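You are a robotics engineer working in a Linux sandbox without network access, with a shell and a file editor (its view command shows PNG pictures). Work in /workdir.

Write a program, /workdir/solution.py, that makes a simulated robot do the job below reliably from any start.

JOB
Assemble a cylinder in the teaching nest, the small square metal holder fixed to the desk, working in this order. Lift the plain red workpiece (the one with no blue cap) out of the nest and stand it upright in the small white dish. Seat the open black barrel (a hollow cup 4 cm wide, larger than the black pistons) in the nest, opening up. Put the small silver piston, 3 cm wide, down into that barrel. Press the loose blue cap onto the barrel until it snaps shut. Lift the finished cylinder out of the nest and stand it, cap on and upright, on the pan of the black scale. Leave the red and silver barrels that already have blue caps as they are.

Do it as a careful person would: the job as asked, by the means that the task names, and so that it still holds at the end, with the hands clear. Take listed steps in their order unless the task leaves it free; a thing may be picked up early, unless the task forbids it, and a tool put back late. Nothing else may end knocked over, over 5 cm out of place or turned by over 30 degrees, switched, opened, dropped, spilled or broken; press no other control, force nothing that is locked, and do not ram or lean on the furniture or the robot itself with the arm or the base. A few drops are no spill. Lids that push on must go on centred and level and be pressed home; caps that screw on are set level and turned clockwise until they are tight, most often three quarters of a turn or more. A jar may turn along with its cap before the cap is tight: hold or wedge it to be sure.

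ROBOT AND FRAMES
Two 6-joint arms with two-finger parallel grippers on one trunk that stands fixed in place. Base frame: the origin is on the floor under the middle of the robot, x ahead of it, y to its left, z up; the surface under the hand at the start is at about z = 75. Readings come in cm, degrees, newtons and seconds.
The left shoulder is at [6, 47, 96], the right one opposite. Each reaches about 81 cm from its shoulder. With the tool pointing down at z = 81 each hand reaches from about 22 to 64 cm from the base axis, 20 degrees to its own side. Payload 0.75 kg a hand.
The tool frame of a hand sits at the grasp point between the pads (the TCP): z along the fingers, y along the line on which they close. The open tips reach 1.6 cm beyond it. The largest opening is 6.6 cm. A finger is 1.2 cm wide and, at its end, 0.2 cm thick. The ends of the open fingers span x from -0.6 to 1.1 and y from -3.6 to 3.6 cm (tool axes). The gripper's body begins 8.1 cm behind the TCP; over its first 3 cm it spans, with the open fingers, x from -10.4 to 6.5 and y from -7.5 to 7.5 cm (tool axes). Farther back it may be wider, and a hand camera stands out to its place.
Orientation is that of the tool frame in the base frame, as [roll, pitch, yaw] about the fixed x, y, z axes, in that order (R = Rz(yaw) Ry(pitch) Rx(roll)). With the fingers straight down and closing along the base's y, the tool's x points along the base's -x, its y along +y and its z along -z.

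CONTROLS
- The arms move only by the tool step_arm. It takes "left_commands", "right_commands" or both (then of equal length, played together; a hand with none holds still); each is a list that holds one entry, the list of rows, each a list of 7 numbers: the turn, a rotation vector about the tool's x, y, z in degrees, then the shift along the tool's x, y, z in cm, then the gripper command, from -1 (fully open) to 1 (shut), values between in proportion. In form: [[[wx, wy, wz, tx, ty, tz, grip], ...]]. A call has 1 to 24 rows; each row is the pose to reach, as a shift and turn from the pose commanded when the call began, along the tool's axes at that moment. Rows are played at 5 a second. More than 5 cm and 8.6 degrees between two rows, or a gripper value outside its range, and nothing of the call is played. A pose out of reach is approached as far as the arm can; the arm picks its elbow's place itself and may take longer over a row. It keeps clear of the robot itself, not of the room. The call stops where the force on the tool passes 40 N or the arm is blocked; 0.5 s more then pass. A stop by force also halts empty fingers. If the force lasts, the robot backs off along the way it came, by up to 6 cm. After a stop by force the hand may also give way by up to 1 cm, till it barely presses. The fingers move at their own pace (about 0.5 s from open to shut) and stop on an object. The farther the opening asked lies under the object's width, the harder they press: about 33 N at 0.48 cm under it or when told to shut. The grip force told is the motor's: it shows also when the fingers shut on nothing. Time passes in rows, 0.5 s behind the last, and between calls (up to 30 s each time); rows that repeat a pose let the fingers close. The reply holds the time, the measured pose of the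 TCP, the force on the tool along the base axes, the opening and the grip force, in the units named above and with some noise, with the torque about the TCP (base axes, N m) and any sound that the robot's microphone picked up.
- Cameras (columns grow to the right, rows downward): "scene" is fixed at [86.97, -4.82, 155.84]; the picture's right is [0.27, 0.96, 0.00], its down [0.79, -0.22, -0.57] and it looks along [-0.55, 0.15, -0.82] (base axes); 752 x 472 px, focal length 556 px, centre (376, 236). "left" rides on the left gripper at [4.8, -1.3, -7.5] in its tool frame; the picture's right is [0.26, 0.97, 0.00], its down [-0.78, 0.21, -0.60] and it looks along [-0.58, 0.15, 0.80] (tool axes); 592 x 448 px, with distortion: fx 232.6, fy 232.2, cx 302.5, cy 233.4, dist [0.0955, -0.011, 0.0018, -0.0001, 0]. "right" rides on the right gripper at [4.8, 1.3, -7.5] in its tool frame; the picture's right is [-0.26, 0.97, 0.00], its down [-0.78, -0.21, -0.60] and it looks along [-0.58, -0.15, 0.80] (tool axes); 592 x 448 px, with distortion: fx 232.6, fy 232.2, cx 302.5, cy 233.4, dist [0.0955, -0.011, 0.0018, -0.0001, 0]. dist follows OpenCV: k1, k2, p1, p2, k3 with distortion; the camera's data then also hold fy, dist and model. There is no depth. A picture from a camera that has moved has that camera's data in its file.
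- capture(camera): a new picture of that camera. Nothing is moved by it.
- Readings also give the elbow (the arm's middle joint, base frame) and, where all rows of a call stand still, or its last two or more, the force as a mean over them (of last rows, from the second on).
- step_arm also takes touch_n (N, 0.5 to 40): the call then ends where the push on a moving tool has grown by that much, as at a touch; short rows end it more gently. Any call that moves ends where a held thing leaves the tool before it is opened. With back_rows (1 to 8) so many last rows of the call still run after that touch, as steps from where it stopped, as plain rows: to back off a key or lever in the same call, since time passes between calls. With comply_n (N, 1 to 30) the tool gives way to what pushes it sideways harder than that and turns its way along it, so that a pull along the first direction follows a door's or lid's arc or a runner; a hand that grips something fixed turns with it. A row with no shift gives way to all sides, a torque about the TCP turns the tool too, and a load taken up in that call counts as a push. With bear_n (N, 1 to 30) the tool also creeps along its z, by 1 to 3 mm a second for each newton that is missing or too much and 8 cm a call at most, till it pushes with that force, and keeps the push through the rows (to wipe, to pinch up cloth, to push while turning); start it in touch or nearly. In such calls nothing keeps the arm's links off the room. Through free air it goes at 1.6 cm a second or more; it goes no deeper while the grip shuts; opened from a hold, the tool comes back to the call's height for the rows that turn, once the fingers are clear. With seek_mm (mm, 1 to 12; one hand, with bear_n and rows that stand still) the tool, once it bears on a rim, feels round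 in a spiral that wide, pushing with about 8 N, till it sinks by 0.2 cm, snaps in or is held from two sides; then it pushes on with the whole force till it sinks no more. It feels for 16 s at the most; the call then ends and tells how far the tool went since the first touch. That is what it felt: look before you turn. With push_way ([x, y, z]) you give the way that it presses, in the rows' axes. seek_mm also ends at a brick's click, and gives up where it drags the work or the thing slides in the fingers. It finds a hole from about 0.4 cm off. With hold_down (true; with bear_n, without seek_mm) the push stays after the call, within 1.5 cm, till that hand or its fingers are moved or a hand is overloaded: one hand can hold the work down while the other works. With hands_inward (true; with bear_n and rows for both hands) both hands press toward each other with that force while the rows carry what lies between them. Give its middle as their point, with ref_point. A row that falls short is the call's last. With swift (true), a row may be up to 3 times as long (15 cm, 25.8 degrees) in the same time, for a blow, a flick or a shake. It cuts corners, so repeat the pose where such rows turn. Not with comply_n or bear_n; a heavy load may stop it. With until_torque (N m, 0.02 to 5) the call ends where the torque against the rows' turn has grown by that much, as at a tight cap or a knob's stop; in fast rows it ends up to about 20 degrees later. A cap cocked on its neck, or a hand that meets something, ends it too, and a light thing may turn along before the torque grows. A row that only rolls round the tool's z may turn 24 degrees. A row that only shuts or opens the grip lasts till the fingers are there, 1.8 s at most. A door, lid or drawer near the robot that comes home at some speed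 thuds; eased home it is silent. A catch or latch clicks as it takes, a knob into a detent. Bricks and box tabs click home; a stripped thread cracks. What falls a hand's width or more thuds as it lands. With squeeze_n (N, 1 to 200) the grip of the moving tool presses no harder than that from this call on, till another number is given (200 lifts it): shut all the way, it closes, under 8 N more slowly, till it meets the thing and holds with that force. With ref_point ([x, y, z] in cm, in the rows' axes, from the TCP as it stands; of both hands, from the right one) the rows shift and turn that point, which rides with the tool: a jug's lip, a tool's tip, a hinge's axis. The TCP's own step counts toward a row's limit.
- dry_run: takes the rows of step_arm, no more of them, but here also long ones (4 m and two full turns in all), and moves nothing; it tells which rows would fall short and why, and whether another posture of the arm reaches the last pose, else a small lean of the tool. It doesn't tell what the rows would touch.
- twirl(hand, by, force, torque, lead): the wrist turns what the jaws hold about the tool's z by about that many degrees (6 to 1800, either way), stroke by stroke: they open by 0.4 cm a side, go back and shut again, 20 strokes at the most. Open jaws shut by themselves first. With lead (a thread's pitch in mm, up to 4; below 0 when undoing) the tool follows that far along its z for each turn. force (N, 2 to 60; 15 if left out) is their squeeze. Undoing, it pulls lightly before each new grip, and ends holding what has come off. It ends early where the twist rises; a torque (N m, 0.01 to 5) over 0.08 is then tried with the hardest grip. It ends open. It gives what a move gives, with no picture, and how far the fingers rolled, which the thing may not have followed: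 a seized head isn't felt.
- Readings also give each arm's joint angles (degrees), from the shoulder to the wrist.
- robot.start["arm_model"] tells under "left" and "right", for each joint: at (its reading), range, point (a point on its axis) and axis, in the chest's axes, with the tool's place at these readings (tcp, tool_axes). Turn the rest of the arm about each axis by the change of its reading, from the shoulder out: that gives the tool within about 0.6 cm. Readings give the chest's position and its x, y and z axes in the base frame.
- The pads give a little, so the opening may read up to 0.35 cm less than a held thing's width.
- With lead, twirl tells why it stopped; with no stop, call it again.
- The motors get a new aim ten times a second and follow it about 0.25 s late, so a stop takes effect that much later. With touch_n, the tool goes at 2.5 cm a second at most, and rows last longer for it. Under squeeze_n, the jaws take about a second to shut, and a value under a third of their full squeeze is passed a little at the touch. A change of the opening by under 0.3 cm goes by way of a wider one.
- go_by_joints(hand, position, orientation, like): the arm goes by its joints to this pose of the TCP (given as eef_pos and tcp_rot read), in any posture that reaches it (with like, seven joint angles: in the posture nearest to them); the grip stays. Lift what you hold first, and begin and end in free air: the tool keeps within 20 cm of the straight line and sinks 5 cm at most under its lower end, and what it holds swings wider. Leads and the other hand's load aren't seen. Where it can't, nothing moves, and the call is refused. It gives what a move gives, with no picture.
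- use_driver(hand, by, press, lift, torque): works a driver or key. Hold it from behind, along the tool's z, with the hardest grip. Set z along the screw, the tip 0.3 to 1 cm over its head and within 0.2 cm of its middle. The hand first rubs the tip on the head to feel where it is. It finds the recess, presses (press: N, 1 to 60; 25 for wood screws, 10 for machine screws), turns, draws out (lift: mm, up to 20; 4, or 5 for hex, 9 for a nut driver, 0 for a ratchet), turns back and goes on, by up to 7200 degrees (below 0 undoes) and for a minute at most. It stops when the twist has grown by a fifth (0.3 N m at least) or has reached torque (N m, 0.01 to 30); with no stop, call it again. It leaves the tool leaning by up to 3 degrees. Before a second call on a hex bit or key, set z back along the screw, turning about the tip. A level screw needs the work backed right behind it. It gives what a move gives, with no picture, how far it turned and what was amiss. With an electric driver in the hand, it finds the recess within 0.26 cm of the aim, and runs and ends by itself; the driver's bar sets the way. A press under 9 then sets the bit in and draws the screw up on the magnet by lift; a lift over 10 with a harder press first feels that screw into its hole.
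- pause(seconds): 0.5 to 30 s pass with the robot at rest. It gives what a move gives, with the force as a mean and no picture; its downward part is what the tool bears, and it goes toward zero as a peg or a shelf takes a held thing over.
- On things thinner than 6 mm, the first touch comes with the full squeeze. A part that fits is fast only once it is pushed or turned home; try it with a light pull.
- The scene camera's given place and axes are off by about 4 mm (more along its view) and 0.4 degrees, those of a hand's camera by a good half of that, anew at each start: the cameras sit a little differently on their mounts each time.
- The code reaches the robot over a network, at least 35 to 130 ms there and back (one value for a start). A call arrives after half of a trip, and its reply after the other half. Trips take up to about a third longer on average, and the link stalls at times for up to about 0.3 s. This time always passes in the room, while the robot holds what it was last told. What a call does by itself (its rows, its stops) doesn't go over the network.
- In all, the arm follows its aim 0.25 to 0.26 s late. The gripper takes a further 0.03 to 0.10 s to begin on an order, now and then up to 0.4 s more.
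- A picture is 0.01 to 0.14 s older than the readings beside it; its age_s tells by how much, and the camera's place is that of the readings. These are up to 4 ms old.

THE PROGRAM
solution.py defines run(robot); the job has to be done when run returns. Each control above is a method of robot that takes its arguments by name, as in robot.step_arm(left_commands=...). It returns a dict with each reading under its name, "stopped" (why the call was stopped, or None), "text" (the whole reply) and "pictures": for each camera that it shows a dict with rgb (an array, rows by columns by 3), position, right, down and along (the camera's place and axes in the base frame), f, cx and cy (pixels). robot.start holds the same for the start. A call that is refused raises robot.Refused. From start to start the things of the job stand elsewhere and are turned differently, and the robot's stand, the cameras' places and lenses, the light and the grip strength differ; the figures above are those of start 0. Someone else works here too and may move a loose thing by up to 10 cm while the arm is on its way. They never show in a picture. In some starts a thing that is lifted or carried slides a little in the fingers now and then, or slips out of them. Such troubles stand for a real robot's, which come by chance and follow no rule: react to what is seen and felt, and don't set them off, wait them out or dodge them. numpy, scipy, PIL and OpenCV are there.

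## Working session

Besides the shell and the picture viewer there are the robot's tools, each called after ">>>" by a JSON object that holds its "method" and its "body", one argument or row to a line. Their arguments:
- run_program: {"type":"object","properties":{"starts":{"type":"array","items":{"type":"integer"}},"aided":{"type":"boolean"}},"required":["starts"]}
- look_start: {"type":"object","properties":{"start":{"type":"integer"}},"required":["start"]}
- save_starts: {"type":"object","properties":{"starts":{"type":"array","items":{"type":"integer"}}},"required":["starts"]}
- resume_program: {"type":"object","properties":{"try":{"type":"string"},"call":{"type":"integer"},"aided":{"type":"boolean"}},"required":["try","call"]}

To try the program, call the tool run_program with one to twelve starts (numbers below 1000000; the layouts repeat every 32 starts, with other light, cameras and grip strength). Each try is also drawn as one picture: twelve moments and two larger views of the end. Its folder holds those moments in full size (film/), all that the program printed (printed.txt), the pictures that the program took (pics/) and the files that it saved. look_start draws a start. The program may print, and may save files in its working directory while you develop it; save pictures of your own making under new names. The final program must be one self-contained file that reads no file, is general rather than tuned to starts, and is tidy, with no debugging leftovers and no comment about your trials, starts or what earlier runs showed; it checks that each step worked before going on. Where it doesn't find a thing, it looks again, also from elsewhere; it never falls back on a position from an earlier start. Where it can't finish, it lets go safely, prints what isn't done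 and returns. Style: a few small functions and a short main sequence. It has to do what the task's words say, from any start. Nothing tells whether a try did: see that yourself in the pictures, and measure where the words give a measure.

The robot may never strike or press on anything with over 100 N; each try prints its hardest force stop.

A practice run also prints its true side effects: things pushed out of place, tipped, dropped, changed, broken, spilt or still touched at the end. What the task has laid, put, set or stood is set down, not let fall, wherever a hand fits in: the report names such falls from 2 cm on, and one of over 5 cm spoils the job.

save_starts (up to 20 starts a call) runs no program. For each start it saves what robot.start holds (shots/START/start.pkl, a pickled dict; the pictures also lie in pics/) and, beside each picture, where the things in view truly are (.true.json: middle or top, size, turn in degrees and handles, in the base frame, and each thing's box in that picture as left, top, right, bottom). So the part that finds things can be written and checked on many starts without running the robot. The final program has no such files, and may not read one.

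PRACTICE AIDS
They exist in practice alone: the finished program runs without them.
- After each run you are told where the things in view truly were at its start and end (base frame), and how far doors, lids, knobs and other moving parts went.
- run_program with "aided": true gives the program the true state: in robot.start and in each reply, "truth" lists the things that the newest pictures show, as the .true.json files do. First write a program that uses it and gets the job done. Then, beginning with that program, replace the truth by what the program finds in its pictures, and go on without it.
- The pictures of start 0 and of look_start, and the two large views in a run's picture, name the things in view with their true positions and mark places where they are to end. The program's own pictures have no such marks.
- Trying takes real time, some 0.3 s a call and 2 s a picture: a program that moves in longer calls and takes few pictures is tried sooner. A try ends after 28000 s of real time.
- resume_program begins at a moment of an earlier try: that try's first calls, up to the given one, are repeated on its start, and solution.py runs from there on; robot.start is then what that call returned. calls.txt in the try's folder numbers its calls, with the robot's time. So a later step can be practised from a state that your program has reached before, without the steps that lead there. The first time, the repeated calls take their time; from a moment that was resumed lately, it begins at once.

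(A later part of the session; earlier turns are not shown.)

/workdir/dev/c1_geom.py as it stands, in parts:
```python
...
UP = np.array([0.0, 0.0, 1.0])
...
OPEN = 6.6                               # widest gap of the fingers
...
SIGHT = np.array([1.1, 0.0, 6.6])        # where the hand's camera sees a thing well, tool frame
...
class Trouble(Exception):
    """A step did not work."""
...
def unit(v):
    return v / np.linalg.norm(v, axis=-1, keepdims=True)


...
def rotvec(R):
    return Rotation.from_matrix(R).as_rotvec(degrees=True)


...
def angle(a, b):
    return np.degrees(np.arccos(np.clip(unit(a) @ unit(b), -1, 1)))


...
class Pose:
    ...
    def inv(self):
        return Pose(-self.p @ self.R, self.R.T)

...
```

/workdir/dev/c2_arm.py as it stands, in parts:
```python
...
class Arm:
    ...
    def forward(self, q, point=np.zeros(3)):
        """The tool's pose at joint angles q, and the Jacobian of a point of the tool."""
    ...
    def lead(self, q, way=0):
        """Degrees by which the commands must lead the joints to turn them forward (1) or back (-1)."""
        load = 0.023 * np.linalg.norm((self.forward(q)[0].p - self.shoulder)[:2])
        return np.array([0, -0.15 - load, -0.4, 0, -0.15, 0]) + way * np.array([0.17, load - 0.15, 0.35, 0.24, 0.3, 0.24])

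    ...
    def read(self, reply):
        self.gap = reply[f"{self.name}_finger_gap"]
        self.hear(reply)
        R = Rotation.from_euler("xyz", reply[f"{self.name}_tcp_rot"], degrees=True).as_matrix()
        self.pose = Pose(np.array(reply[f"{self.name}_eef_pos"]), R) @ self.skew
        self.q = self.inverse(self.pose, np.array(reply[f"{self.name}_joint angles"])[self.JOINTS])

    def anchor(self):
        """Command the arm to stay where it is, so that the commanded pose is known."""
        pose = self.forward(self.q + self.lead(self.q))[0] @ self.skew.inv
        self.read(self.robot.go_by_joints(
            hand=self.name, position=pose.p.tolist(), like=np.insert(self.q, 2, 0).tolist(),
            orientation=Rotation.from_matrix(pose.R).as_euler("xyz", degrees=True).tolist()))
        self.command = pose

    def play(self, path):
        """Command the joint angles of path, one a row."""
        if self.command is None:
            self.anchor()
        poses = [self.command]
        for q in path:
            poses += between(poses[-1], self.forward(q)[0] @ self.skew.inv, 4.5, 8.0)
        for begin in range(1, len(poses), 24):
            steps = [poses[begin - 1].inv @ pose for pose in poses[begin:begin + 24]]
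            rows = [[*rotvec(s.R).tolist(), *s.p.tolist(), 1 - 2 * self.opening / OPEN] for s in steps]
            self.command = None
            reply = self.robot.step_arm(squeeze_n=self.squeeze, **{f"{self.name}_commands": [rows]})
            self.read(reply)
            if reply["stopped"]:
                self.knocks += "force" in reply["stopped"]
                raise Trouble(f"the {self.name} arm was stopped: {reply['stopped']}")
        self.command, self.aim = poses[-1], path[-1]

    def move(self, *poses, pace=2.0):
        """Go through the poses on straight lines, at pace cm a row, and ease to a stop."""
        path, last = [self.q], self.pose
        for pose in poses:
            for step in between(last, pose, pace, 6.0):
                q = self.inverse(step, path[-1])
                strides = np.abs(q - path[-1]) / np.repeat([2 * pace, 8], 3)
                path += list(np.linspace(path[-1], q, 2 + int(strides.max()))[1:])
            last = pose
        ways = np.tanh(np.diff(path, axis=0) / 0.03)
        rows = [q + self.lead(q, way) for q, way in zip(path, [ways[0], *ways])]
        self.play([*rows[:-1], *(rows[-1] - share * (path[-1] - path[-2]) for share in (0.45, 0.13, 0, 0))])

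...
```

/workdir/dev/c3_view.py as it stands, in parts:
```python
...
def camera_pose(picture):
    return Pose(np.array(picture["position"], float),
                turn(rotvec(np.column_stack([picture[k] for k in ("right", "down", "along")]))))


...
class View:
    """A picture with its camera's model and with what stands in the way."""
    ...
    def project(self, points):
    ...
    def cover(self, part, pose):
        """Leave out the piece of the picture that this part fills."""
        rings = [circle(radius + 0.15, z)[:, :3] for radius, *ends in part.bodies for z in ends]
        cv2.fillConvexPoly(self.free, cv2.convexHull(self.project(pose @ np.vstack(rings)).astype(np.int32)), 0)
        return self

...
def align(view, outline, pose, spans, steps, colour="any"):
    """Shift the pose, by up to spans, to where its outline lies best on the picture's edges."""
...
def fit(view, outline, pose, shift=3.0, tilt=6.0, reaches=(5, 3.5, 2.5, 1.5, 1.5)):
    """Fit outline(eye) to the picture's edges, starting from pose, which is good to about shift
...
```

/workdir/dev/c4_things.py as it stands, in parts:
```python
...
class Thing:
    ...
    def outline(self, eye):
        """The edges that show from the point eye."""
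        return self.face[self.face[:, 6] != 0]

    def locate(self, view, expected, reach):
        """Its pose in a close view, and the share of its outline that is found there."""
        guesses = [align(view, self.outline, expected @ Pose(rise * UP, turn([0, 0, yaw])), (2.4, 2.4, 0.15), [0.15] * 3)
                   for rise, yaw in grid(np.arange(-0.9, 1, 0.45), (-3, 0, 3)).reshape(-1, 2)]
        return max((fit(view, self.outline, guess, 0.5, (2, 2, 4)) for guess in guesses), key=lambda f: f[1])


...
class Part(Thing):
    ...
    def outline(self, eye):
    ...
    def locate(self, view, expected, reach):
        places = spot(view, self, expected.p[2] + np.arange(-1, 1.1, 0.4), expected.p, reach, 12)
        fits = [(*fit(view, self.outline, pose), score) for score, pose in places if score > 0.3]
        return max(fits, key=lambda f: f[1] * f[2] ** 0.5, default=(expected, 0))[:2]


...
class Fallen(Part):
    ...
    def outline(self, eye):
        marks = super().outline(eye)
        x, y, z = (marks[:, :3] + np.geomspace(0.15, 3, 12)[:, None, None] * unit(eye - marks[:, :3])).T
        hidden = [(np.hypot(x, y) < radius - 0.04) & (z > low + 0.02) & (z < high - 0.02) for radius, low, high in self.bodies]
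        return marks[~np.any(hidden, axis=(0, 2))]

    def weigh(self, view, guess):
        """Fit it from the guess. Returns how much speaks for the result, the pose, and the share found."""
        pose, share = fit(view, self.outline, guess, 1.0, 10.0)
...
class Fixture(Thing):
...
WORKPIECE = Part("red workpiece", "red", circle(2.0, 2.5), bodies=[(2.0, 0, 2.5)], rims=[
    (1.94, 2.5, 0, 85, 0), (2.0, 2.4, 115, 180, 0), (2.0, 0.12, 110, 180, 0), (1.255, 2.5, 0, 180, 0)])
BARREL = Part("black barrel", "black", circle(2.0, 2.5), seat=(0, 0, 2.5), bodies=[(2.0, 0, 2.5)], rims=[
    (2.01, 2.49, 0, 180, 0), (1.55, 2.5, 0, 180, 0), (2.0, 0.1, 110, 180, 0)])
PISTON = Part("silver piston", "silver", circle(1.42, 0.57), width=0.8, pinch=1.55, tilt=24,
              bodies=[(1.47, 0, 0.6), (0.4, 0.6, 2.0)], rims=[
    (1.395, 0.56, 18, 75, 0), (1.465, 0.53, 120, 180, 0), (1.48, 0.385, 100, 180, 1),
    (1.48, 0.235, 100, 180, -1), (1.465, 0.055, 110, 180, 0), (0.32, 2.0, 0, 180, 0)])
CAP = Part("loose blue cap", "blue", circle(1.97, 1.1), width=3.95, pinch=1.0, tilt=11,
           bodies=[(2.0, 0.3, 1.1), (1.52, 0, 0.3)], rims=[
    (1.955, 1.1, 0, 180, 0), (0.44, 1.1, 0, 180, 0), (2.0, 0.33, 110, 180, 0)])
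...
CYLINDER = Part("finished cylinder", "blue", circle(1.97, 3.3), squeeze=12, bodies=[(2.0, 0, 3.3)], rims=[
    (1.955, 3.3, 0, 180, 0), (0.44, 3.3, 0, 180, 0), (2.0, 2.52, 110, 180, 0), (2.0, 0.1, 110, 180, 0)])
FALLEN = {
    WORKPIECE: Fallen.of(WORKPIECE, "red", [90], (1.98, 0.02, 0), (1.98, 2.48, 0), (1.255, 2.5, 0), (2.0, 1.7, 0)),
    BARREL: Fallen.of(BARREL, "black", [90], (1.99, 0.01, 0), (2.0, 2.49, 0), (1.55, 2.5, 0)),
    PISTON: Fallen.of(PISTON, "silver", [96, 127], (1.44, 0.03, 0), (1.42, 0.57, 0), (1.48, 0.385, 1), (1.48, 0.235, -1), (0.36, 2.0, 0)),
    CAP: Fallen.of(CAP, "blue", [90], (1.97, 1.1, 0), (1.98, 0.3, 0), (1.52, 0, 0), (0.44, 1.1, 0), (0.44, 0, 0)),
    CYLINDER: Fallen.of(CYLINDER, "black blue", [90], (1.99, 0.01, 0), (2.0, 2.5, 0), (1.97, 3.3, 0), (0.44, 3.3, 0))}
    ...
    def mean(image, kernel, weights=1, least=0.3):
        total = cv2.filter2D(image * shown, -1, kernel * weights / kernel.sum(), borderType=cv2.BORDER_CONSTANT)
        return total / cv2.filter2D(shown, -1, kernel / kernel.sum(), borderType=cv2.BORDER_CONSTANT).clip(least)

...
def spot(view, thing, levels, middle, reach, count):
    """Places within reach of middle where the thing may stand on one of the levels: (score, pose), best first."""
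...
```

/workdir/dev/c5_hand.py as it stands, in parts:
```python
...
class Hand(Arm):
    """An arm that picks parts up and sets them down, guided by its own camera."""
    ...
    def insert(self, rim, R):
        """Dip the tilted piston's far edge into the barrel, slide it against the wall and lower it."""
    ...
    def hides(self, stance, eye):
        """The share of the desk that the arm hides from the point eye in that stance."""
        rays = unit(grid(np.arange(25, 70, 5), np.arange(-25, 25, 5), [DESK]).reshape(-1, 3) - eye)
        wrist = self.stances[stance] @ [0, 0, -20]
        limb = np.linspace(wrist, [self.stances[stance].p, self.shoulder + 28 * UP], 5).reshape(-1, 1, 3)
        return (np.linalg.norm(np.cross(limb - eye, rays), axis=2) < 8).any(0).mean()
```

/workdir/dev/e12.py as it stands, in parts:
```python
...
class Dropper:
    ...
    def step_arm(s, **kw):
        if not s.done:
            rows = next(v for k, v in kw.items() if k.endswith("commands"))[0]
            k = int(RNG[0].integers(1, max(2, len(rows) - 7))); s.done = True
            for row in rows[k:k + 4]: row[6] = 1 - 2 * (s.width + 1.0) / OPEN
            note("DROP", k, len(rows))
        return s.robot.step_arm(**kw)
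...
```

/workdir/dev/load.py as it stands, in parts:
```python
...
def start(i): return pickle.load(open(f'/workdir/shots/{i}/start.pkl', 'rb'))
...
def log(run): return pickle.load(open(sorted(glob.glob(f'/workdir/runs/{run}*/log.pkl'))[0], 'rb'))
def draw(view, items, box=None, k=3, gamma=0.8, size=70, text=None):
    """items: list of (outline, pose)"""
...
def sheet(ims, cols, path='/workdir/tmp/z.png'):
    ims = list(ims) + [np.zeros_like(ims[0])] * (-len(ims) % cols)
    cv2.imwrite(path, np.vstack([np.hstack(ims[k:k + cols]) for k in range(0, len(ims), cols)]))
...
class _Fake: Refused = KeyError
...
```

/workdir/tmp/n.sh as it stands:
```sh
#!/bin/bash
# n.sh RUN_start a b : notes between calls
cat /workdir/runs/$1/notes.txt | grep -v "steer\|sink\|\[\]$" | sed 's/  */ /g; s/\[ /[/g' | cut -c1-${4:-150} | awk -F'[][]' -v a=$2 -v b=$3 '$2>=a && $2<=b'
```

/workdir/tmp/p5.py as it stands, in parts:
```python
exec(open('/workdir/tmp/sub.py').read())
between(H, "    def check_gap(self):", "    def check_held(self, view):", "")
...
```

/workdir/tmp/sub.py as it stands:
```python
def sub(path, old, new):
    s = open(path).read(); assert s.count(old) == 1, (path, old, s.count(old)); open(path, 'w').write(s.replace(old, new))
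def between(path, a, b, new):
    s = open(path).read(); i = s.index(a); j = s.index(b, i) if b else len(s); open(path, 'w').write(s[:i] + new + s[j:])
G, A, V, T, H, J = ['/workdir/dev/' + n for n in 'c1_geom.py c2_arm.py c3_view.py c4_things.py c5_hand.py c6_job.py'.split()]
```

```bash
cd /workdir && cat tmp/cs.py | head -20; cat > tmp/f1.py <<'E'
exec(open('dev/load.py').read())
def hview(L,i):
    e=L[i]; name=e['kw']['camera']; pic=e['r']['pictures'][name]; s=L[0]['r']
    mount=Pose(np.array(s[name+'_eef_pos']),Rotation.from_euler('xyz',s[name+'_tcp_rot'],degrees=True).as_matrix()).inv@camera_pose(s['pictures'][name])
    st=L[i]['state']['hands'][name=='right']; sk=L[i-1]['state']['hands'][name=='right']['skew']; tool=camera_pose(pic)@mount.inv@Pose(*sk)
    gap=next(l['r'][name+'_finger_gap'] for l in L[i::-1] if name+'_finger_gap' in l['r'])
    v=View(pic,tool@Pose(*st['eye']),tool,gap); v.truth=e['r'].get('truth')
    if st['part']: v.cover(globals()[st['part']],tool@Pose(*st['held']))
    return v
E
cat > tmp/f2.py <<'E'
exec(open('tmp/f1.py').read())
for i in range(20):
    r=_Fake(); r.start=start(i); hs=[Hand(r,n,[]) for n in ('left','right')]; eye=np.array(r.start['pictures']['scene']['position'])
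    print(i,eye,[round(sum(h.hides(s,eye) for h in hs),2) for s in (0,1)])
L=log('031_start98'); m=FALLEN[BARREL]; ims=[]
for i,pt in ((62,(40.5,12.75,76.7)),(64,(43.8,10.4,78.2))):
    v=hview(L,i); pose,share=m.locate(v,Pose(np.array(pt)),3.3); print(pose.p,angle(pose.axis,UP),share,v.grain)
    ims.append(draw(v,[(m.outline,pose)],k=4,gamma=0.5))
sheet(ims,2)
E
python3 tmp/f2.py
```

```text
exec(open('/workdir/dev/load.py').read())
cases=pickle.load(open('/workdir/tmp/cases.pkl','rb'))
PARTS={p.name:p for p in (WORKPIECE,BARREL,PISTON,CAP,CYLINDER)}
def cview(l): return View(l['pic'],Pose(*l['eye']),Pose(*l['tool']),l['gap'])
0 [ 86.97  -4.82 155.84] [np.float64(0.0), np.float64(0.0)]
1 [ 26.05  58.38 136.78] [np.float64(0.93), np.float64(0.02)]
2 [ 72.15 -37.99 158.8 ] [np.float64(0.01), np.float64(0.08)]
3 [ 76.94  54.54 134.65] [np.float64(0.0), np.float64(0.0)]
4 [ 85.51  58.74 133.07] [np.float64(0.0), np.float64(0.0)]
5 [ 85.34 -52.23 131.15] [np.float64(0.0), np.float64(0.01)]
6 [ 67.24  62.16 134.29] [np.float64(0.03), np.float64(0.0)]
7 [ 84.95  41.93 146.86] [np.float64(0.0), np.float64(0.0)]
8 [ 90.42  28.81 144.89] [np.float64(0.0), np.float64(0.0)]
9 [ 83.17  48.7  150.9 ] [np.float64(0.0), np.float64(0.0)]
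10 [ 84.3   76.2  165.22] [np.float64(0.03), np.float64(0.03)]
11 [ 70.72 -49.62 145.16] [np.float64(0.03), np.float64(0.0)]
12 [ -9.47 -39.14 155.52] [np.float64(0.09), np.float64(0.09)]
13 [101.46 -11.3  141.76] [np.float64(0.0), np.float64(0.0)]
14 [ 90.18  12.88 158.15] [np.float64(0.0), np.float64(0.0)]
15 [100.02   4.06 138.8 ] [np.float64(0.0), np.float64(0.0)]
16 [112.41  -4.16 146.54] [np.float64(0.0), np.float64(0.02)]
17 [ 85.64 -61.13 142.68] [np.float64(0.01), np.float64(0.0)]
18 [ 82.4  -30.59 152.6 ] [np.float64(0.0), np.float64(0.0)]
19 [ 79.94  11.31 160.17] [np.float64(0.0), np.float64(0.01)]
[43.81 10.41 78.24] 56.65191250135471 0.539445216096809 0.012736147
[45.52 12.97 78.89] 61.18035148673116 0.7332013737786109 0.011829646
```

View /workdir/tmp/z.png

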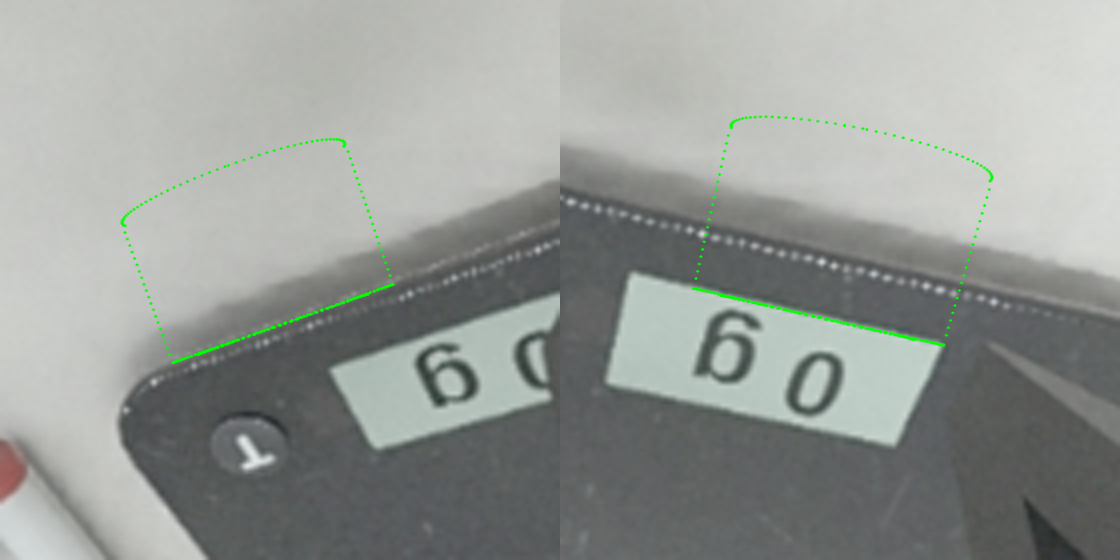

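```bash
cd /workdir && mkdir -p dev/old/v031 && cp dev/c[0-9]_*.py dev/old/v031/ && python3 - <<'E'
exec(open('tmp/sub.py').read())
between(A,'    def anchor(self):','    def move(self','''    def anchor(self):
        """Command the arm to stay where it is, so that the commanded pose is known."""
        self.command = self.forward(self.q + self.lead(self.q))[0] @ self.skew.inv
        with suppress(self.robot.Refused):
            self.read(self.robot.go_by_joints(
                hand=self.name, position=self.command.p.tolist(), like=np.insert(self.q, 2, 0).tolist(),
                orientation=Rotation.from_matrix(self.command.R).as_euler("xyz", degrees=True).tolist()))

    def play(self, path):
        """Command the joint angles of path, one a row."""
        poses, self.aim = [self.forward(q)[0] @ self.skew.inv for q in path], path[-1]
        while poses:
            if self.command is None:
                self.anchor()
            poses = [step for a, b in zip([self.command, *poses], poses) for step in between(a, b, 4.5, 8.0)]
            steps = [self.command.inv @ pose for pose in poses[:24]]
            rows = [[*rotvec(s.R).tolist(), *s.p.tolist(), 1 - 2 * self.opening / OPEN] for s in steps]
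            reply = self.robot.step_arm(squeeze_n=self.squeeze, **{f"{self.name}_commands": [rows]})
            self.read(reply)
            self.command, poses = poses[:24][-1], poses[24:]
            if reply["stopped"]:
                self.knocks += "force" in reply["stopped"]
                raise Trouble(f"the {self.name} arm was stopped: {reply['stopped']}")
            if "out of reach" in reply["text"]:
                if np.linalg.norm(self.command.p - self.pose.p) > 2.5:
                    raise Trouble(f"the {self.name} arm does not get to {self.command.p.round(1)}")
                self.command = None

''')
sub(T,'''        marks = super().outline(eye)
        x, y, z = (marks[:, :3] + np.geomspace(0.15, 3, 12)[:, None, None] * unit(eye - marks[:, :3])).T
        hidden = [(np.hypot(x, y) < radius - 0.04) & (z > low + 0.02) & (z < high - 0.02) for radius, low, high in self.bodies]
        return marks[~np.any(hidden, axis=(0, 2))]
''','''        marks = super().outline(eye)
        x, y, z = (marks[:, :3] + np.geomspace(0.15, 3, 12)[:, None, None] * unit(eye - marks[:, :3])).T
        hidden = [(np.hypot(x, y) < radius - 0.04) & (z > low + 0.02) & (z < high - 0.02) for radius, low, high in self.bodies]
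        marks = marks[~np.any(hidden, axis=(0, 2))]
        doubles = cKDTree(unit(marks[:, :3] - eye) * np.linalg.norm(eye)).query_pairs(0.07, output_type="ndarray")
        return np.delete(marks, doubles[:, 1], axis=0)      # edges that show as one count once
''')
E
cat tmp/d3.py; tmp/n.sh 031_start102 60 230 170 | grep -v held
```

```text
exec(open('tmp/cs.py').read())
from multiprocessing import Pool
cv2.setNumThreads(1)
def one(a):
    k,j=a; c=cases[k]; v=cview(c['looks'][j]); m=FALLEN[PARTS[c['part']]]
    mid=np.r_[c['true']['centre'][:2]+np.random.default_rng(k).uniform(-1.2,1.2,2),76.5]; t=time.time()
    pose,share=m.locate(v,Pose(mid),2.7)
    return pose.p,pose.R,share,time.time()-t
jobs=[(k,j) for k,c in enumerate(cases) for j in (0,2) if len(sys.argv)<2 or sys.argv[1] in c['part']]
with Pool(2) as P: res=P.map(one,jobs,1)
ims=[]
for (k,j),(p,R,share,t) in zip(jobs,res):
    c=cases[k]; m=FALLEN[PARTS[c['part']]]; tilt=angle(R[:,2],UP); err=p+R[:,2]*0.7*('pis' in c['part'])-c['true']['centre']
    ok=abs(tilt-c['true']['tilt'])<14 and np.linalg.norm(err)<2.2
    if not ok or share<0.55 or abs(err[2])>0.7:
        print(k,j,c['part'][-9:],c['true']['tilt'],'-> %.0f share %.2f'%(tilt,share),err,'' if ok else 'BAD')
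        ims.append(draw(cview(c['looks'][j]),[(m.outline,Pose(p,R))],k=2,text=f"{k},{j} {c['true']['tilt']} {tilt:.0f}"))
print(np.mean([r[3] for r in res])); sheet(ims[:30],6)
[61] right follow black barrel [63.85 -22.92 74.64] [-0.27 -0.08] 0.76 skew [-0.94 -1.81 0.33]
[61] grasp [0.05 -0. -0.07]
[67] right measure nest [53.59 -6.61 74.62] [-0.7 -0.49] 0.61
[69] right follow nest [53.7 -6.58 74.62] [-2.22 -0.86] 0.63 skew [-0.97 -1.53 0.35]
[71] right follow nest [53.7 -6.54 74.67] [-2.47 -0.93] 0.61 skew [-0.97 -1.53 0.35]
[78] set down [0.29 0.1 0.06]
[83] right measure black barrel [53.4 -6.48 78.41] [0.79 0.62] 0.76
[83] inspect black barrel [0.42 0.22 0.01]
[86] sight silver piston [(0.63, 0.63, [64.3, -8.9, 75.2]), (0.22, 0.22, [52.2, 14.3, 75.2]), (0.2, 0.2, [52.3, 11.0, 75.2]), (0.15, 0.15, [52.2, 12.8, 75.2])]
[86] plan silver piston right [(11.7, 46, [30.0, 60.0, 56.0, 30.0, 24.0, -41.0]), (1.8, 22, [41.0, 50.0, 55.0, -1.0, 55.0, 1.0])]
[89] right measure silver piston [64.4 -7.61 75.04] [-0.48 -2.13] 0.72
[91] right follow silver piston [64.46 -8.1 74.91] [-0.12 0.44] 0.86 skew [-0.17 -0.63 -0.43]
[94] right follow silver piston [64.42 -8.03 74.91] [0.1 -0.28] 0.88 skew [-0.44 -0.88 -0.16]
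[96] right follow silver piston [64.45 -8. 74.95] [0.14 0.03] 0.84 skew [-0.26 -0.73 -0.35]
[97] grasp [-0.01 0.04 -0.06]
[103] right measure black barrel [52.61 -7.88 80.11] [-2.08 1.46] 0.35
[105] right measure black barrel [53.56 -6.96 77.54] [-2.72 0.28] 0.38
[105] TROUBLE the black barrel is not at [53.5 -6.4 78.8]
[116] set down [0.15 0.15 0.05]
[122] right measure black barrel [53.45 -6.76 78.4 ] [0.24 1.62] 0.76
[122] inspect black barrel [-0.02 -0.13 -0.37]
[123] piston light 0.05
[123] TROUBLE the piston is not in the barrel
[127] VIEW [('red workpiece', [45.7, -6.5, 76.6], 0), ('black cylinder', [53.4, -6.4, 80.0], 0), ('silver piston', [64.9, -8.3, 76.4], 0)]
[127] sight silver piston [(0.67, 0.67, [64.5, -8.8, 75.2]), (0.2, 0.2, [52.3, 14.5, 75.2]), (0.2, 0.2, [52.3, 11.0, 75.2])]
[127] plan silver piston right [(11.9, 46, [30.0, 61.0, 56.0, 30.0, 24.0, -41.0]), (1.8, 22, [41.0, 50.0, 56.0, -2.0, 54.0, 1.0])]
[130] right measure silver piston [64.52 -7.47 74.98] [-0.08 -1.87] 0.75
[132] right follow silver piston [64.68 -7.92 74.9 ] [-0.26 0.54] 0.89 skew [-0.37 -0.64 -0.86]
[134] right follow silver piston [64.59 -7.84 74.93] [0.05 -0.18] 0.87 skew [-0.76 -0.86 -0.47]
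[136] right follow silver piston [64.65 -7.85 74.93] [0.12 0.1 ] 0.82 skew [-0.65 -0.76 -0.58]
[138] grasp [0.09 -0.08 0.02]
[144] right measure black barrel [53.01 -7.5 79.42] [-6.05 0.39] 0.4
[146] right measure black barrel [53.33 -6.89 77.71] [-0.18 -1.26] 0.35
[146] TROUBLE the black barrel is not at [53.5 -6.4 78.8]
[156] set down [0.1 0.18 0.05]
[162] right measure black barrel [53.45 -6.69 78.44] [0.49 1.34] 0.75
[162] inspect black barrel [0.01 -0.11 -0.33]
[163] piston light 0.03
[163] TROUBLE the piston is not in the barrel
[167] VIEW [('red workpiece', [45.7, -6.5, 76.6], 0), ('black cylinder', [53.4, -6.4, 80.0], 0), ('silver piston', [65.1, -8.3, 76.4], 0)]
[167] sight silver piston [(0.66, 0.66, [64.7, -8.7, 75.2]), (0.2, 0.2, [52.3, 14.5, 75.2]), (0.2, 0.2, [52.3, 11.0, 75.2])]
[167] plan silver piston right [(12.0, 46, [30.0, 61.0, 54.0, 29.0, 24.0, -39.0]), (1.8, 22, [41.0, 50.0, 56.0, -2.0, 55.0, 2.0])]
[170] right measure silver piston [64.77 -7.38 74.97] [-0.44 -1.7 ] 0.74
[172] right follow silver piston [64.92 -7.84 74.87] [-0.13 0.18] 0.84 skew [-0.71 -0.61 -0.93]
[174] right follow silver piston [64.88 -7.8 74.9 ] [-0.11 0.14] 0.9 skew [-0.87 -0.65 -0.77]
[176] right follow silver piston [64.9 -7.78 74.93] [0.18 0.03] 0.86 skew [-0.98 -0.68 -0.65]
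[177] grasp [-0.06 0.11 -0.06]
[183] right measure black barrel [52.73 -7.52 79.47] [0.95 0.78] 0.33
[185] right measure black barrel [53.46 -6.86 77.55] [-2.26 -0.48] 0.38
[185] TROUBLE the black barrel is not at [53.5 -6.4 78.8]
[196] set down [0.14 0.04 0.02]
[202] right measure black barrel [53.4 -6.66 78.41] [0.82 1.13] 0.76
[202] inspect black barrel [0.01 -0.11 -0.36]
[203] piston light 0.03
[203] TROUBLE the piston is not in the barrel
[207] VIEW [('red workpiece', [45.7, -6.5, 76.6], 0), ('black cylinder', [53.4, -6.4, 80.0], 0), ('silver piston', [65.3, -8.1, 76.4], 0)]
[207] sight silver piston [(0.65, 0.65, [65.0, -8.5, 75.2]), (0.21, 0.21, [52.3, 14.5, 75.2]), (0.18, 0.18, [52.3, 11.0, 75.2])]
[207] plan silver piston right [(12.1, 46, [30.0, 62.0, 53.0, 28.0, 25.0, -38.0]), (1.8, 22, [41.0, 50.0, 56.0, -2.0, 55.0, 2.0])]
[210] right measure silver piston [64.96 -7.17 74.98] [-0.73 -1.8 ] 0.77
[212] right follow silver piston [64.95 -7.58 74.86] [0.24 1.72] 0.27 skew [-0.75 -0.36 -1.09]
[213] right measure silver piston [65.05 -7.69 74.91] [0.19 0.8 ] 0.87
[215] right follow silver piston [65.05 -7.6 74.92] [-0.09 -0.22] 0.9 skew [-1.03 -1.07 -0.81]
[217] right follow silver piston [65.04 -7.6 74.89] [0.01 -0.01] 0.87 skew [-0.97 -0.85 -0.87]
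[218] grasp [-0.05 0.05 -0. ]
[224] right measure black barrel [52.78 -7.53 79.49] [-0.24 0.6 ] 0.34
[226] right measure black barrel [52.64 -7.63 79.91] [-2.99 -1.92] 0.4
[226] TROUBLE the black barrel is not at [53.5 -6.4 78.8]
```

```bash
cd /workdir && cat > tmp/f3.py <<'E'
exec(open('tmp/f1.py').read())
L=log('031_start102'); ims=[]
for i in (83,103,105,144):
    v=hview(L,i); exp=Pose(np.array([53.45,-6.7,78.4]))
    places=spot(v,BARREL,78.8+np.arange(-1,1.1,0.4),exp.p,4,12)
    print(i,v.grain,[(round(float(s),2),p.p) for s,p in places[:6]])
    pose,share=fit(v,BARREL.outline,exp); print('   ',pose.p,share)
    pose,share=BARREL.locate(v,exp+0.4*UP,4); print('   ',pose.p,share)
    ims.append(draw(v,[(BARREL.outline,pose)],k=3,gamma=0.5,size=80))
    ims.append(draw(v,[],box=v.project(exp.p+2.5*UP),k=3,gamma=0.5,size=80))
sheet(ims[0::2]+ims[1::2],4)
E
python3 tmp/f3.py
```

```text
83 0.014273874 [(0.71, array([53.58, -6.33, 78.2 ])), (0.68, array([53.95, -6.2 , 77.8 ])), (0.67, array([53.2 , -6.58, 78.6 ])), (0.52, array([52.83, -6.7 , 79.  ])), (0.5, array([51.7 , -7.95, 79.8 ])), (0.48, array([52.2 , -8.07, 77.8 ]))]
    [53.4  -6.48 78.41] 0.7572972373579511
    [53.4  -6.48 78.41] 0.7579277276081713
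103 0.012964267 [(0.74, array([52.58, -7.7 , 79.8 ])), (0.72, array([52.7, -7.7, 79.4])), (0.71, array([52.95, -7.58, 79.  ])), (0.64, array([53.08, -7.58, 78.6 ])), (0.6, array([53.08, -7.08, 78.2 ])), (0.59, array([53.2 , -6.95, 77.8 ]))]
    [53.46 -6.84 78.43] 0.7692507455272031
    [53.   -7.54 79.39] 0.3935106529413533
105 0.013487648 [(0.67, array([53.2 , -7.08, 77.8 ])), (0.66, array([53.08, -7.2 , 78.2 ])), (0.66, array([52.2 , -7.33, 79.8 ])), (0.66, array([52.83, -7.08, 78.6 ])), (0.65, array([52.33, -7.2 , 79.4 ])), (0.64, array([52.7, -7.2, 79. ]))]
    [53.5  -6.97 78.34] 0.7912909850792295
    [52.69 -6.9  79.11] 0.33708396411933184
144 0.013895044 [(0.74, array([52.58, -7.7 , 79.8 ])), (0.72, array([52.7, -7.7, 79.4])), (0.66, array([52.95, -7.58, 79.  ])), (0.61, array([53.2 , -6.83, 77.8 ])), (0.61, array([52.83, -6.83, 78.6 ])), (0.59, array([52.95, -6.7 , 78.2 ]))]
    [53.46 -6.78 78.43] 0.7803758990135319
    [52.99 -7.5  79.42] 0.3914390769385582
```

View /workdir/tmp/z.png

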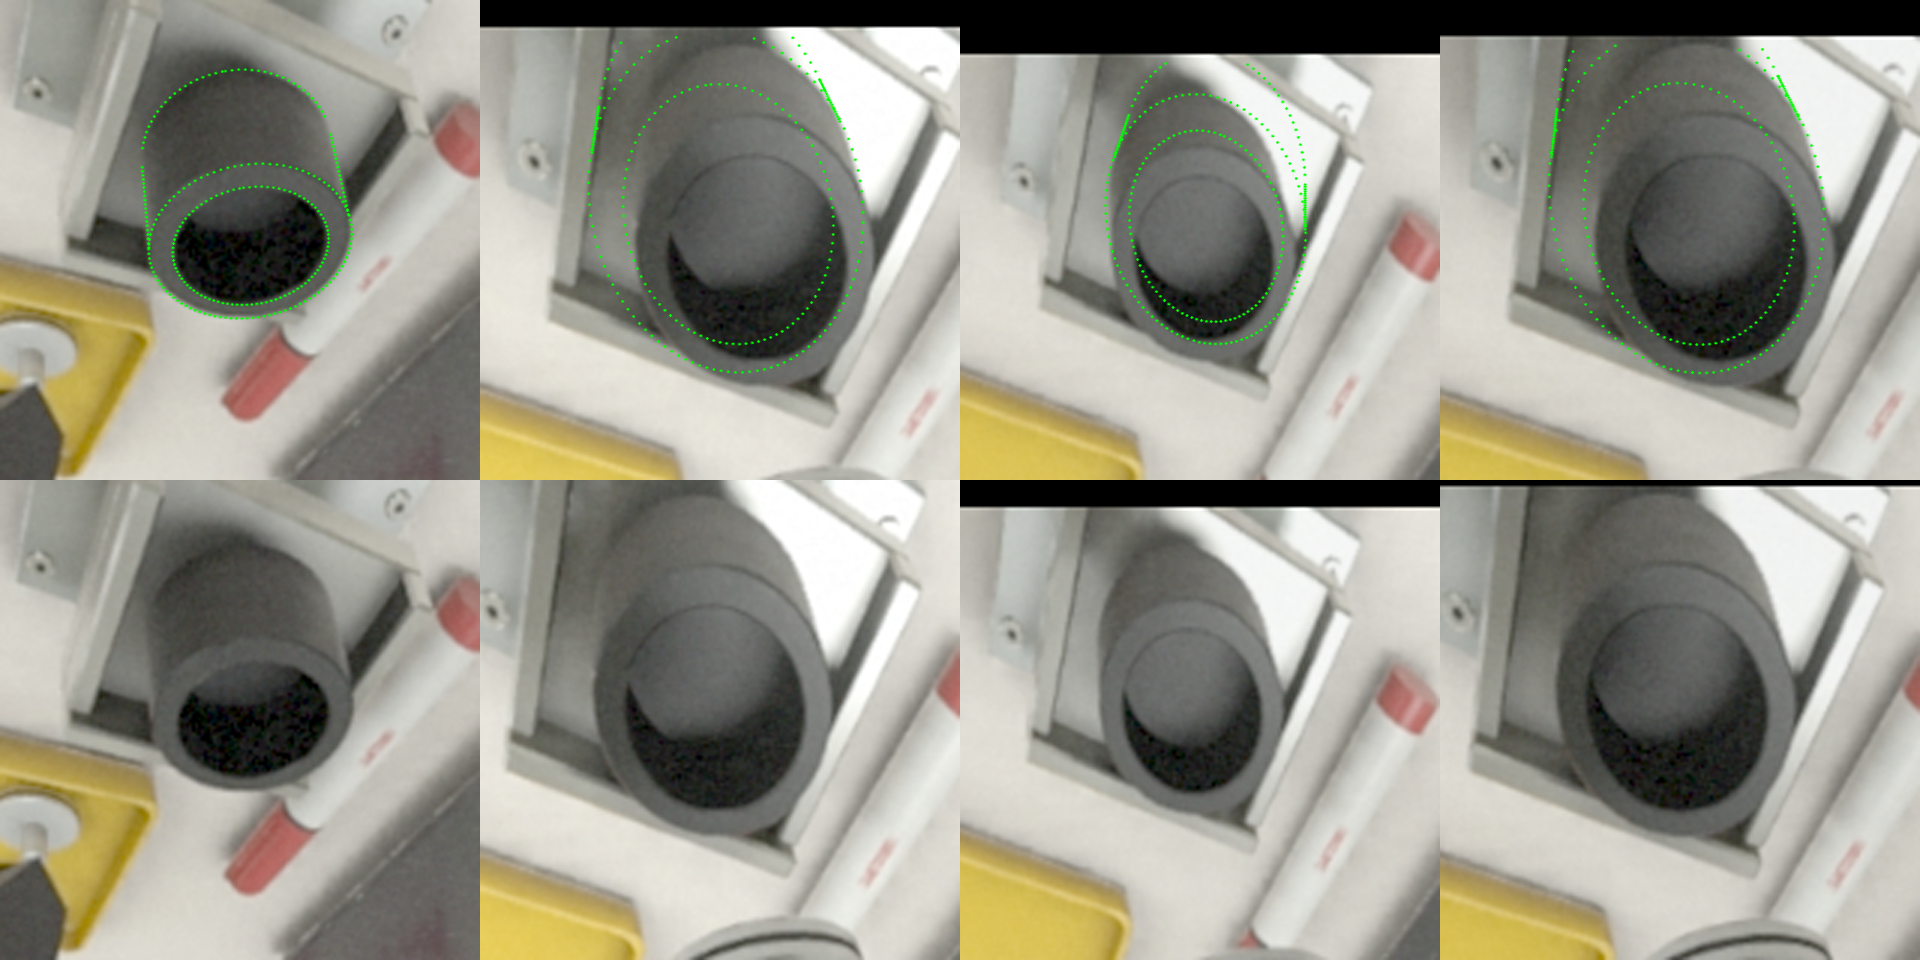

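```bash
cd /workdir && cat > tmp/f4.py <<'E'
exec(open('tmp/f1.py').read())
import re,os
PARTS={p.name:k for k,p in dict(WORKPIECE=WORKPIECE,BARREL=BARREL,PISTON=PISTON,CAP=CAP,CYLINDER=CYLINDER).items()}
cases=[]
for d in sorted(glob.glob('runs/02[5-9]_start*')+glob.glob('runs/03*_start*')):
    if not os.path.exists(d+'/notes.txt') or not os.path.exists(d+'/log.pkl'): continue
    N=open(d+'/notes.txt').read().split('\n'); L=pickle.load(open(d+'/log.pkl','rb')); prev=''; stop=False
    for k,l in enumerate(N):
        if 'righting' in l: break
        m=re.match(r'\[(\d+)\] (\w+) measure (.*?) \[(.*?)\] \[(.*?)\] ([\d.]+)',l)
        if m and m[3] in PARTS and ' follow ' not in prev:
            i=int(m[1])
            try: v=hview(L,i)
            except KeyError: continue
            part=globals()[PARTS[m[3]]]; held=L[i]['state']['hands'][m[2]=='right']['part']; far=' measure ' in prev
            off=([4.0,0,6.8],[3.9,0,11])[far] if held else (SIGHT,[0.5,0,10.6])[far]
            exp=v.tool@np.array(off)-(2.5 if held else part.pinch)*UP
            st=L[i]['state']['hands'][m[2]=='right']
            cases.append(dict(run=os.path.basename(d),i=i,part=PARTS[m[3]],held=held,heldpose=st['held'],exp=exp,reach=6 if far else 4,p=np.array(m[4].split(),float),share=float(m[6]),pic=v.picture,eye=(v.pose.p,v.pose.R),tool=(v.tool.p,v.tool.R),gap=v.gap))
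        if any(w in l for w in (' measure ',' follow ','TROUBLE','plan','inspect','set down','press','insert')): prev=l
pickle.dump(cases,open('tmp/partcases.pkl','wb')); print(len(cases))
import collections
for key in sorted({(c['part'],str(c['held'])) for c in cases}):
    s=np.array([c['share'] for c in cases if (c['part'],str(c['held']))==key]); print(key,len(s),np.percentile(s,[0,2,10,50]),(s<0.55).sum())
E
python3 tmp/f4.py; ls -la tmp/partcases.pkl
```

```text
668
('BARREL', 'None') 216 [0.   0.   0.   0.76] 39
('BARREL', 'PISTON') 7 [0.35 0.35 0.37 0.4 ] 4
('CAP', 'None') 60 [0.   0.37 0.76 0.82] 5
('CYLINDER', 'None') 131 [0.  0.  0.  0.7] 46
('PISTON', 'None') 70 [0.35 0.37 0.59 0.79] 4
('WORKPIECE', 'None') 184 [0.   0.   0.   0.84] 41
-rw-r--r-- 1 agent agent 532210631 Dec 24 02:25 tmp/partcases.pkl
```

```bash
cd /workdir && sed -i "s/'TROUBLE','plan',/'TROUBLE','plan','grasp',/" tmp/f4.py && python3 tmp/f4.py && cat > tmp/f5.py <<'E'
exec(open('dev/load.py').read())
from multiprocessing import Pool
cv2.setNumThreads(1)
cases=pickle.load(open('tmp/partcases.pkl','rb'))
def mk(c):
    tool=Pose(*c['tool']); v=View(c['pic'],Pose(*c['eye']),tool,c['gap'])
    return v.cover(globals()[c['held']],tool@Pose(*c['heldpose'])) if c['held'] else v
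def one(c):
    v=mk(c); part=globals()[c['part']]; exp=Pose(c['exp']); t=time.time()
    places=[(s,p) for s,p in spot(v,part,exp.p[2]+np.arange(-1,1.1,0.4),exp.p,c['reach'],12) if s>0.3]
    old=[(*fit(v,part.outline,p),s) for s,p in places]; t1=time.time()
    new=[(*fit(v,part.outline,align(v,part.outline,p,(1.2,1.2,0.2),(0.12,0.12,0.2))),s) for s,p in places]
    f=lambda F:[(p.p,p.axis,sh,s) for p,sh,s in F]
    return f(old),f(new),t1-t,time.time()-t1
if __name__=='__main__':
    with Pool(2) as P: res=P.map(one,cases,4)
    pickle.dump(res,open('tmp/f5.pkl','wb')); print(np.mean([r[2:] for r in res],0))
E
time python3 tmp/f5.py
```

```text
739
('BARREL', 'CAP') 32 [0.6  0.61 0.62 0.68] 0
('BARREL', 'None') 216 [0.   0.   0.   0.76] 39
('BARREL', 'PISTON') 46 [0.33 0.34 0.38 0.77] 12
('CAP', 'None') 60 [0.   0.37 0.76 0.82] 5
('CYLINDER', 'None') 131 [0.  0.  0.  0.7] 46
('PISTON', 'None') 70 [0.35 0.37 0.59 0.79] 4
('WORKPIECE', 'None') 184 [0.   0.   0.   0.84] 41
Still running in the background as job /tmp/bash_jobs.1000/0e593fdcd547 (pid 10077).
```

```bash
cd /workdir && tmp/n.sh 031_start83 10 400 190 | grep -v " follow \| plan " | head -90
```

```text
[11] left calibrate [-0.06 -0.16 0.02] 0.98
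[11] left measure red workpiece [42.95 3.46 79.02] [-0.51 1.13] 0.81
[17] grasp [0.02 -0.07 -0.03]
[21] left held [0.65 0.02 3.01] [-0.18 -0.01 -0.98] 0.85 3.86
[22] TROUBLE the left arm was stopped: stopped in row 11 (left hand): the held thing left the tool; the commanded pose is now the measured one
[26] left measure red workpiece [27.54 15.04 75.4 ] [0. 0.] 0
[28] left measure red workpiece [27.54 15.04 75.4 ] [0. 0.] 0
[28] TROUBLE the red workpiece is not at [27.5 15. 75.4]
[31] VIEW [('red workpiece', [36.9, 6.8, 76.2], 180), ('black cylinder', [53.7, -15.1, 76.2], 0), ('silver piston', [54.7, 1.5, 76.4], 0)]
[33] stray red workpiece [36. 7.25 76.3 ] [36.89 6.46 76.4 ] 178.67 0.73
[33] righting red workpiece left 11.09 endwise False residual 76.31 spot [30. -7. 77.] [67.81 40.89 113.97 -116.89 45.37 154.72]
[36] left measure red workpiece [31.23 5.28 76.61] [21.28 53.18] 0.44
[38] left measure red workpiece [31.48 5.18 75.25] [19.78 53.77] 0.55
[38] TROUBLE the red workpiece is not at [36.9 6.5 76.4]
[43] left measure red workpiece [27.54 15.04 75.4 ] [0. 0.] 0
[45] left measure red workpiece [27.54 15.04 75.4 ] [0. 0.] 0
[45] TROUBLE the red workpiece is not at [27.5 15. 75.4]
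[48] VIEW [('red workpiece', [31.5, 4.8, 76.2], 180), ('black cylinder', [53.7, -15.1, 76.2], 0), ('silver piston', [54.7, 1.5, 76.4], 0)]
[50] stray red workpiece [31. 5. 76.3] [31.4 4.38 76.44] 178.73 0.74
[50] righting red workpiece right 10.81 endwise False residual 74.01 spot [30. -9.5 77. ] [49.94 47.26 95.92 101.73 41.8 -137.75]
[55] right calibrate [0.07 -0.18 -0.17] 0.89
[55] right measure red workpiece [32.23 4.9 76.57] [1.13 0.7 ] 0.72
[61] grasp [0.08 -0.06 0.82]
[65] right held [0.53 0.01 1.34] [0.84 0. 0.54] 0.73 3.86
[71] lay [-0.09 -0.31 0.43] 77.67 76.36
[74] TROUBLE the red workpiece had toppled
[81] left measure red workpiece [27.54 15.04 75.4 ] [0. 0.] 0
[83] left measure red workpiece [27.54 15.04 75.4 ] [0. 0.] 0
[83] TROUBLE the red workpiece is not at [27.5 15. 75.4]
[86] VIEW [('red workpiece', [28.7, -9.8, 77.0], 90), ('black cylinder', [53.7, -15.1, 76.2], 0), ('silver piston', [54.7, 1.5, 76.4], 0)]
[89] right calibrate [0.09 -0.18 -0.22] 0.89
[89] stray red workpiece [27.5 -9.5 76.3] [28.8 -10.11 76.7 ] 91.66 0.7
[89] righting red workpiece right 3.28 endwise False residual 16.67 spot [30. -22.5 77. ] [43.36 28.89 120.04 77.07 33.57 -127.05]
[92] right calibrate [0.09 -0.18 -0.21] 0.89
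[92] right measure red workpiece [29.13 -9.67 77.18] [-11.63 56.1 ] 0.79
[100] grasp [0.07 -0.52 0.37]
[104] right held [0.49 0.01 1.43] [-0.79 -0.03 0.62] 0.77 3.86
[105] lay [0.42 0.11 2.31] 84.11 81.88
[108] TROUBLE the red workpiece had toppled
[114] left measure red workpiece [27.54 15.04 75.4 ] [0. 0.] 0
[116] left measure red workpiece [27.54 15.04 75.4 ] [0. 0.] 0
[116] TROUBLE the red workpiece is not at [27.5 15. 75.4]
[119] VIEW [('red workpiece', [30.2, -20.4, 76.2], 180), ('black cylinder', [53.7, -15.1, 76.2], 0), ('silver piston', [54.7, 1.5, 76.4], 0)]
[122] right calibrate [0.1 -0.18 -0.22] 0.88
[122] stray red workpiece [29.75 -20. 76.3 ] [30.16 -20.74 76.28] 179.64 0.75
[122] righting red workpiece right 10.9 endwise False residual 74.73 spot [30. -7. 77.] [64.36 53.3 82.04 -30.1 97.09 155.39]
[125] right calibrate [0.1 -0.18 -0.22] 0.88
[125] right measure red workpiece [29.92 -20.79 76.19] [-2.65 -0.06] 0.81
[135] grasp [-0.04 -0.06 0.95]
[139] right held [0.61 0. 1.29] [0.85 -0.02 0.53] 0.72 3.87
[144] lay [-0.05 -0.28 0.54] 76.73 76.32
[147] TROUBLE the red workpiece had toppled
[154] left measure red workpiece [27.54 15.04 75.4 ] [0. 0.] 0
[156] left measure red workpiece [27.54 15.04 75.4 ] [0. 0.] 0
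[156] TROUBLE the red workpiece is not at [27.5 15. 75.4]
[159] VIEW [('red workpiece', [29.0, -7.8, 77.0], 90), ('black cylinder', [53.7, -15.1, 76.2], 0), ('silver piston', [54.7, 1.5, 76.4], 0)]
[162] right calibrate [0.1 -0.18 -0.22] 0.88
[162] stray red workpiece [27.75 -7.5 76.3 ] [29.13 -8.11 76.73] 91.25 0.64
[162] righting red workpiece left 3.37 endwise False residual 16.35 spot [30. 3. 77.] [72.59 46.75 76.95 -29.03 33.92 55.84]
[166] left measure red workpiece [28.53 -8.35 77.17] [-44.75 35.73] 0.73
[172] grasp [0.37 -0.37 0.44]
[176] left held [0.49 0. 1.47] [0.88 0. -0.48] 0.72 3.86
[183] lay [-0.26 0.51 -0.26] 22.41 77.14
[186] TROUBLE the red workpiece had toppled
[191] left measure red workpiece [27.54 15.04 75.4 ] [0. 0.] 0
[193] left measure red workpiece [27.54 15.04 75.4 ] [0. 0.] 0
[193] TROUBLE the red workpiece is not at [27.5 15. 75.4]
```

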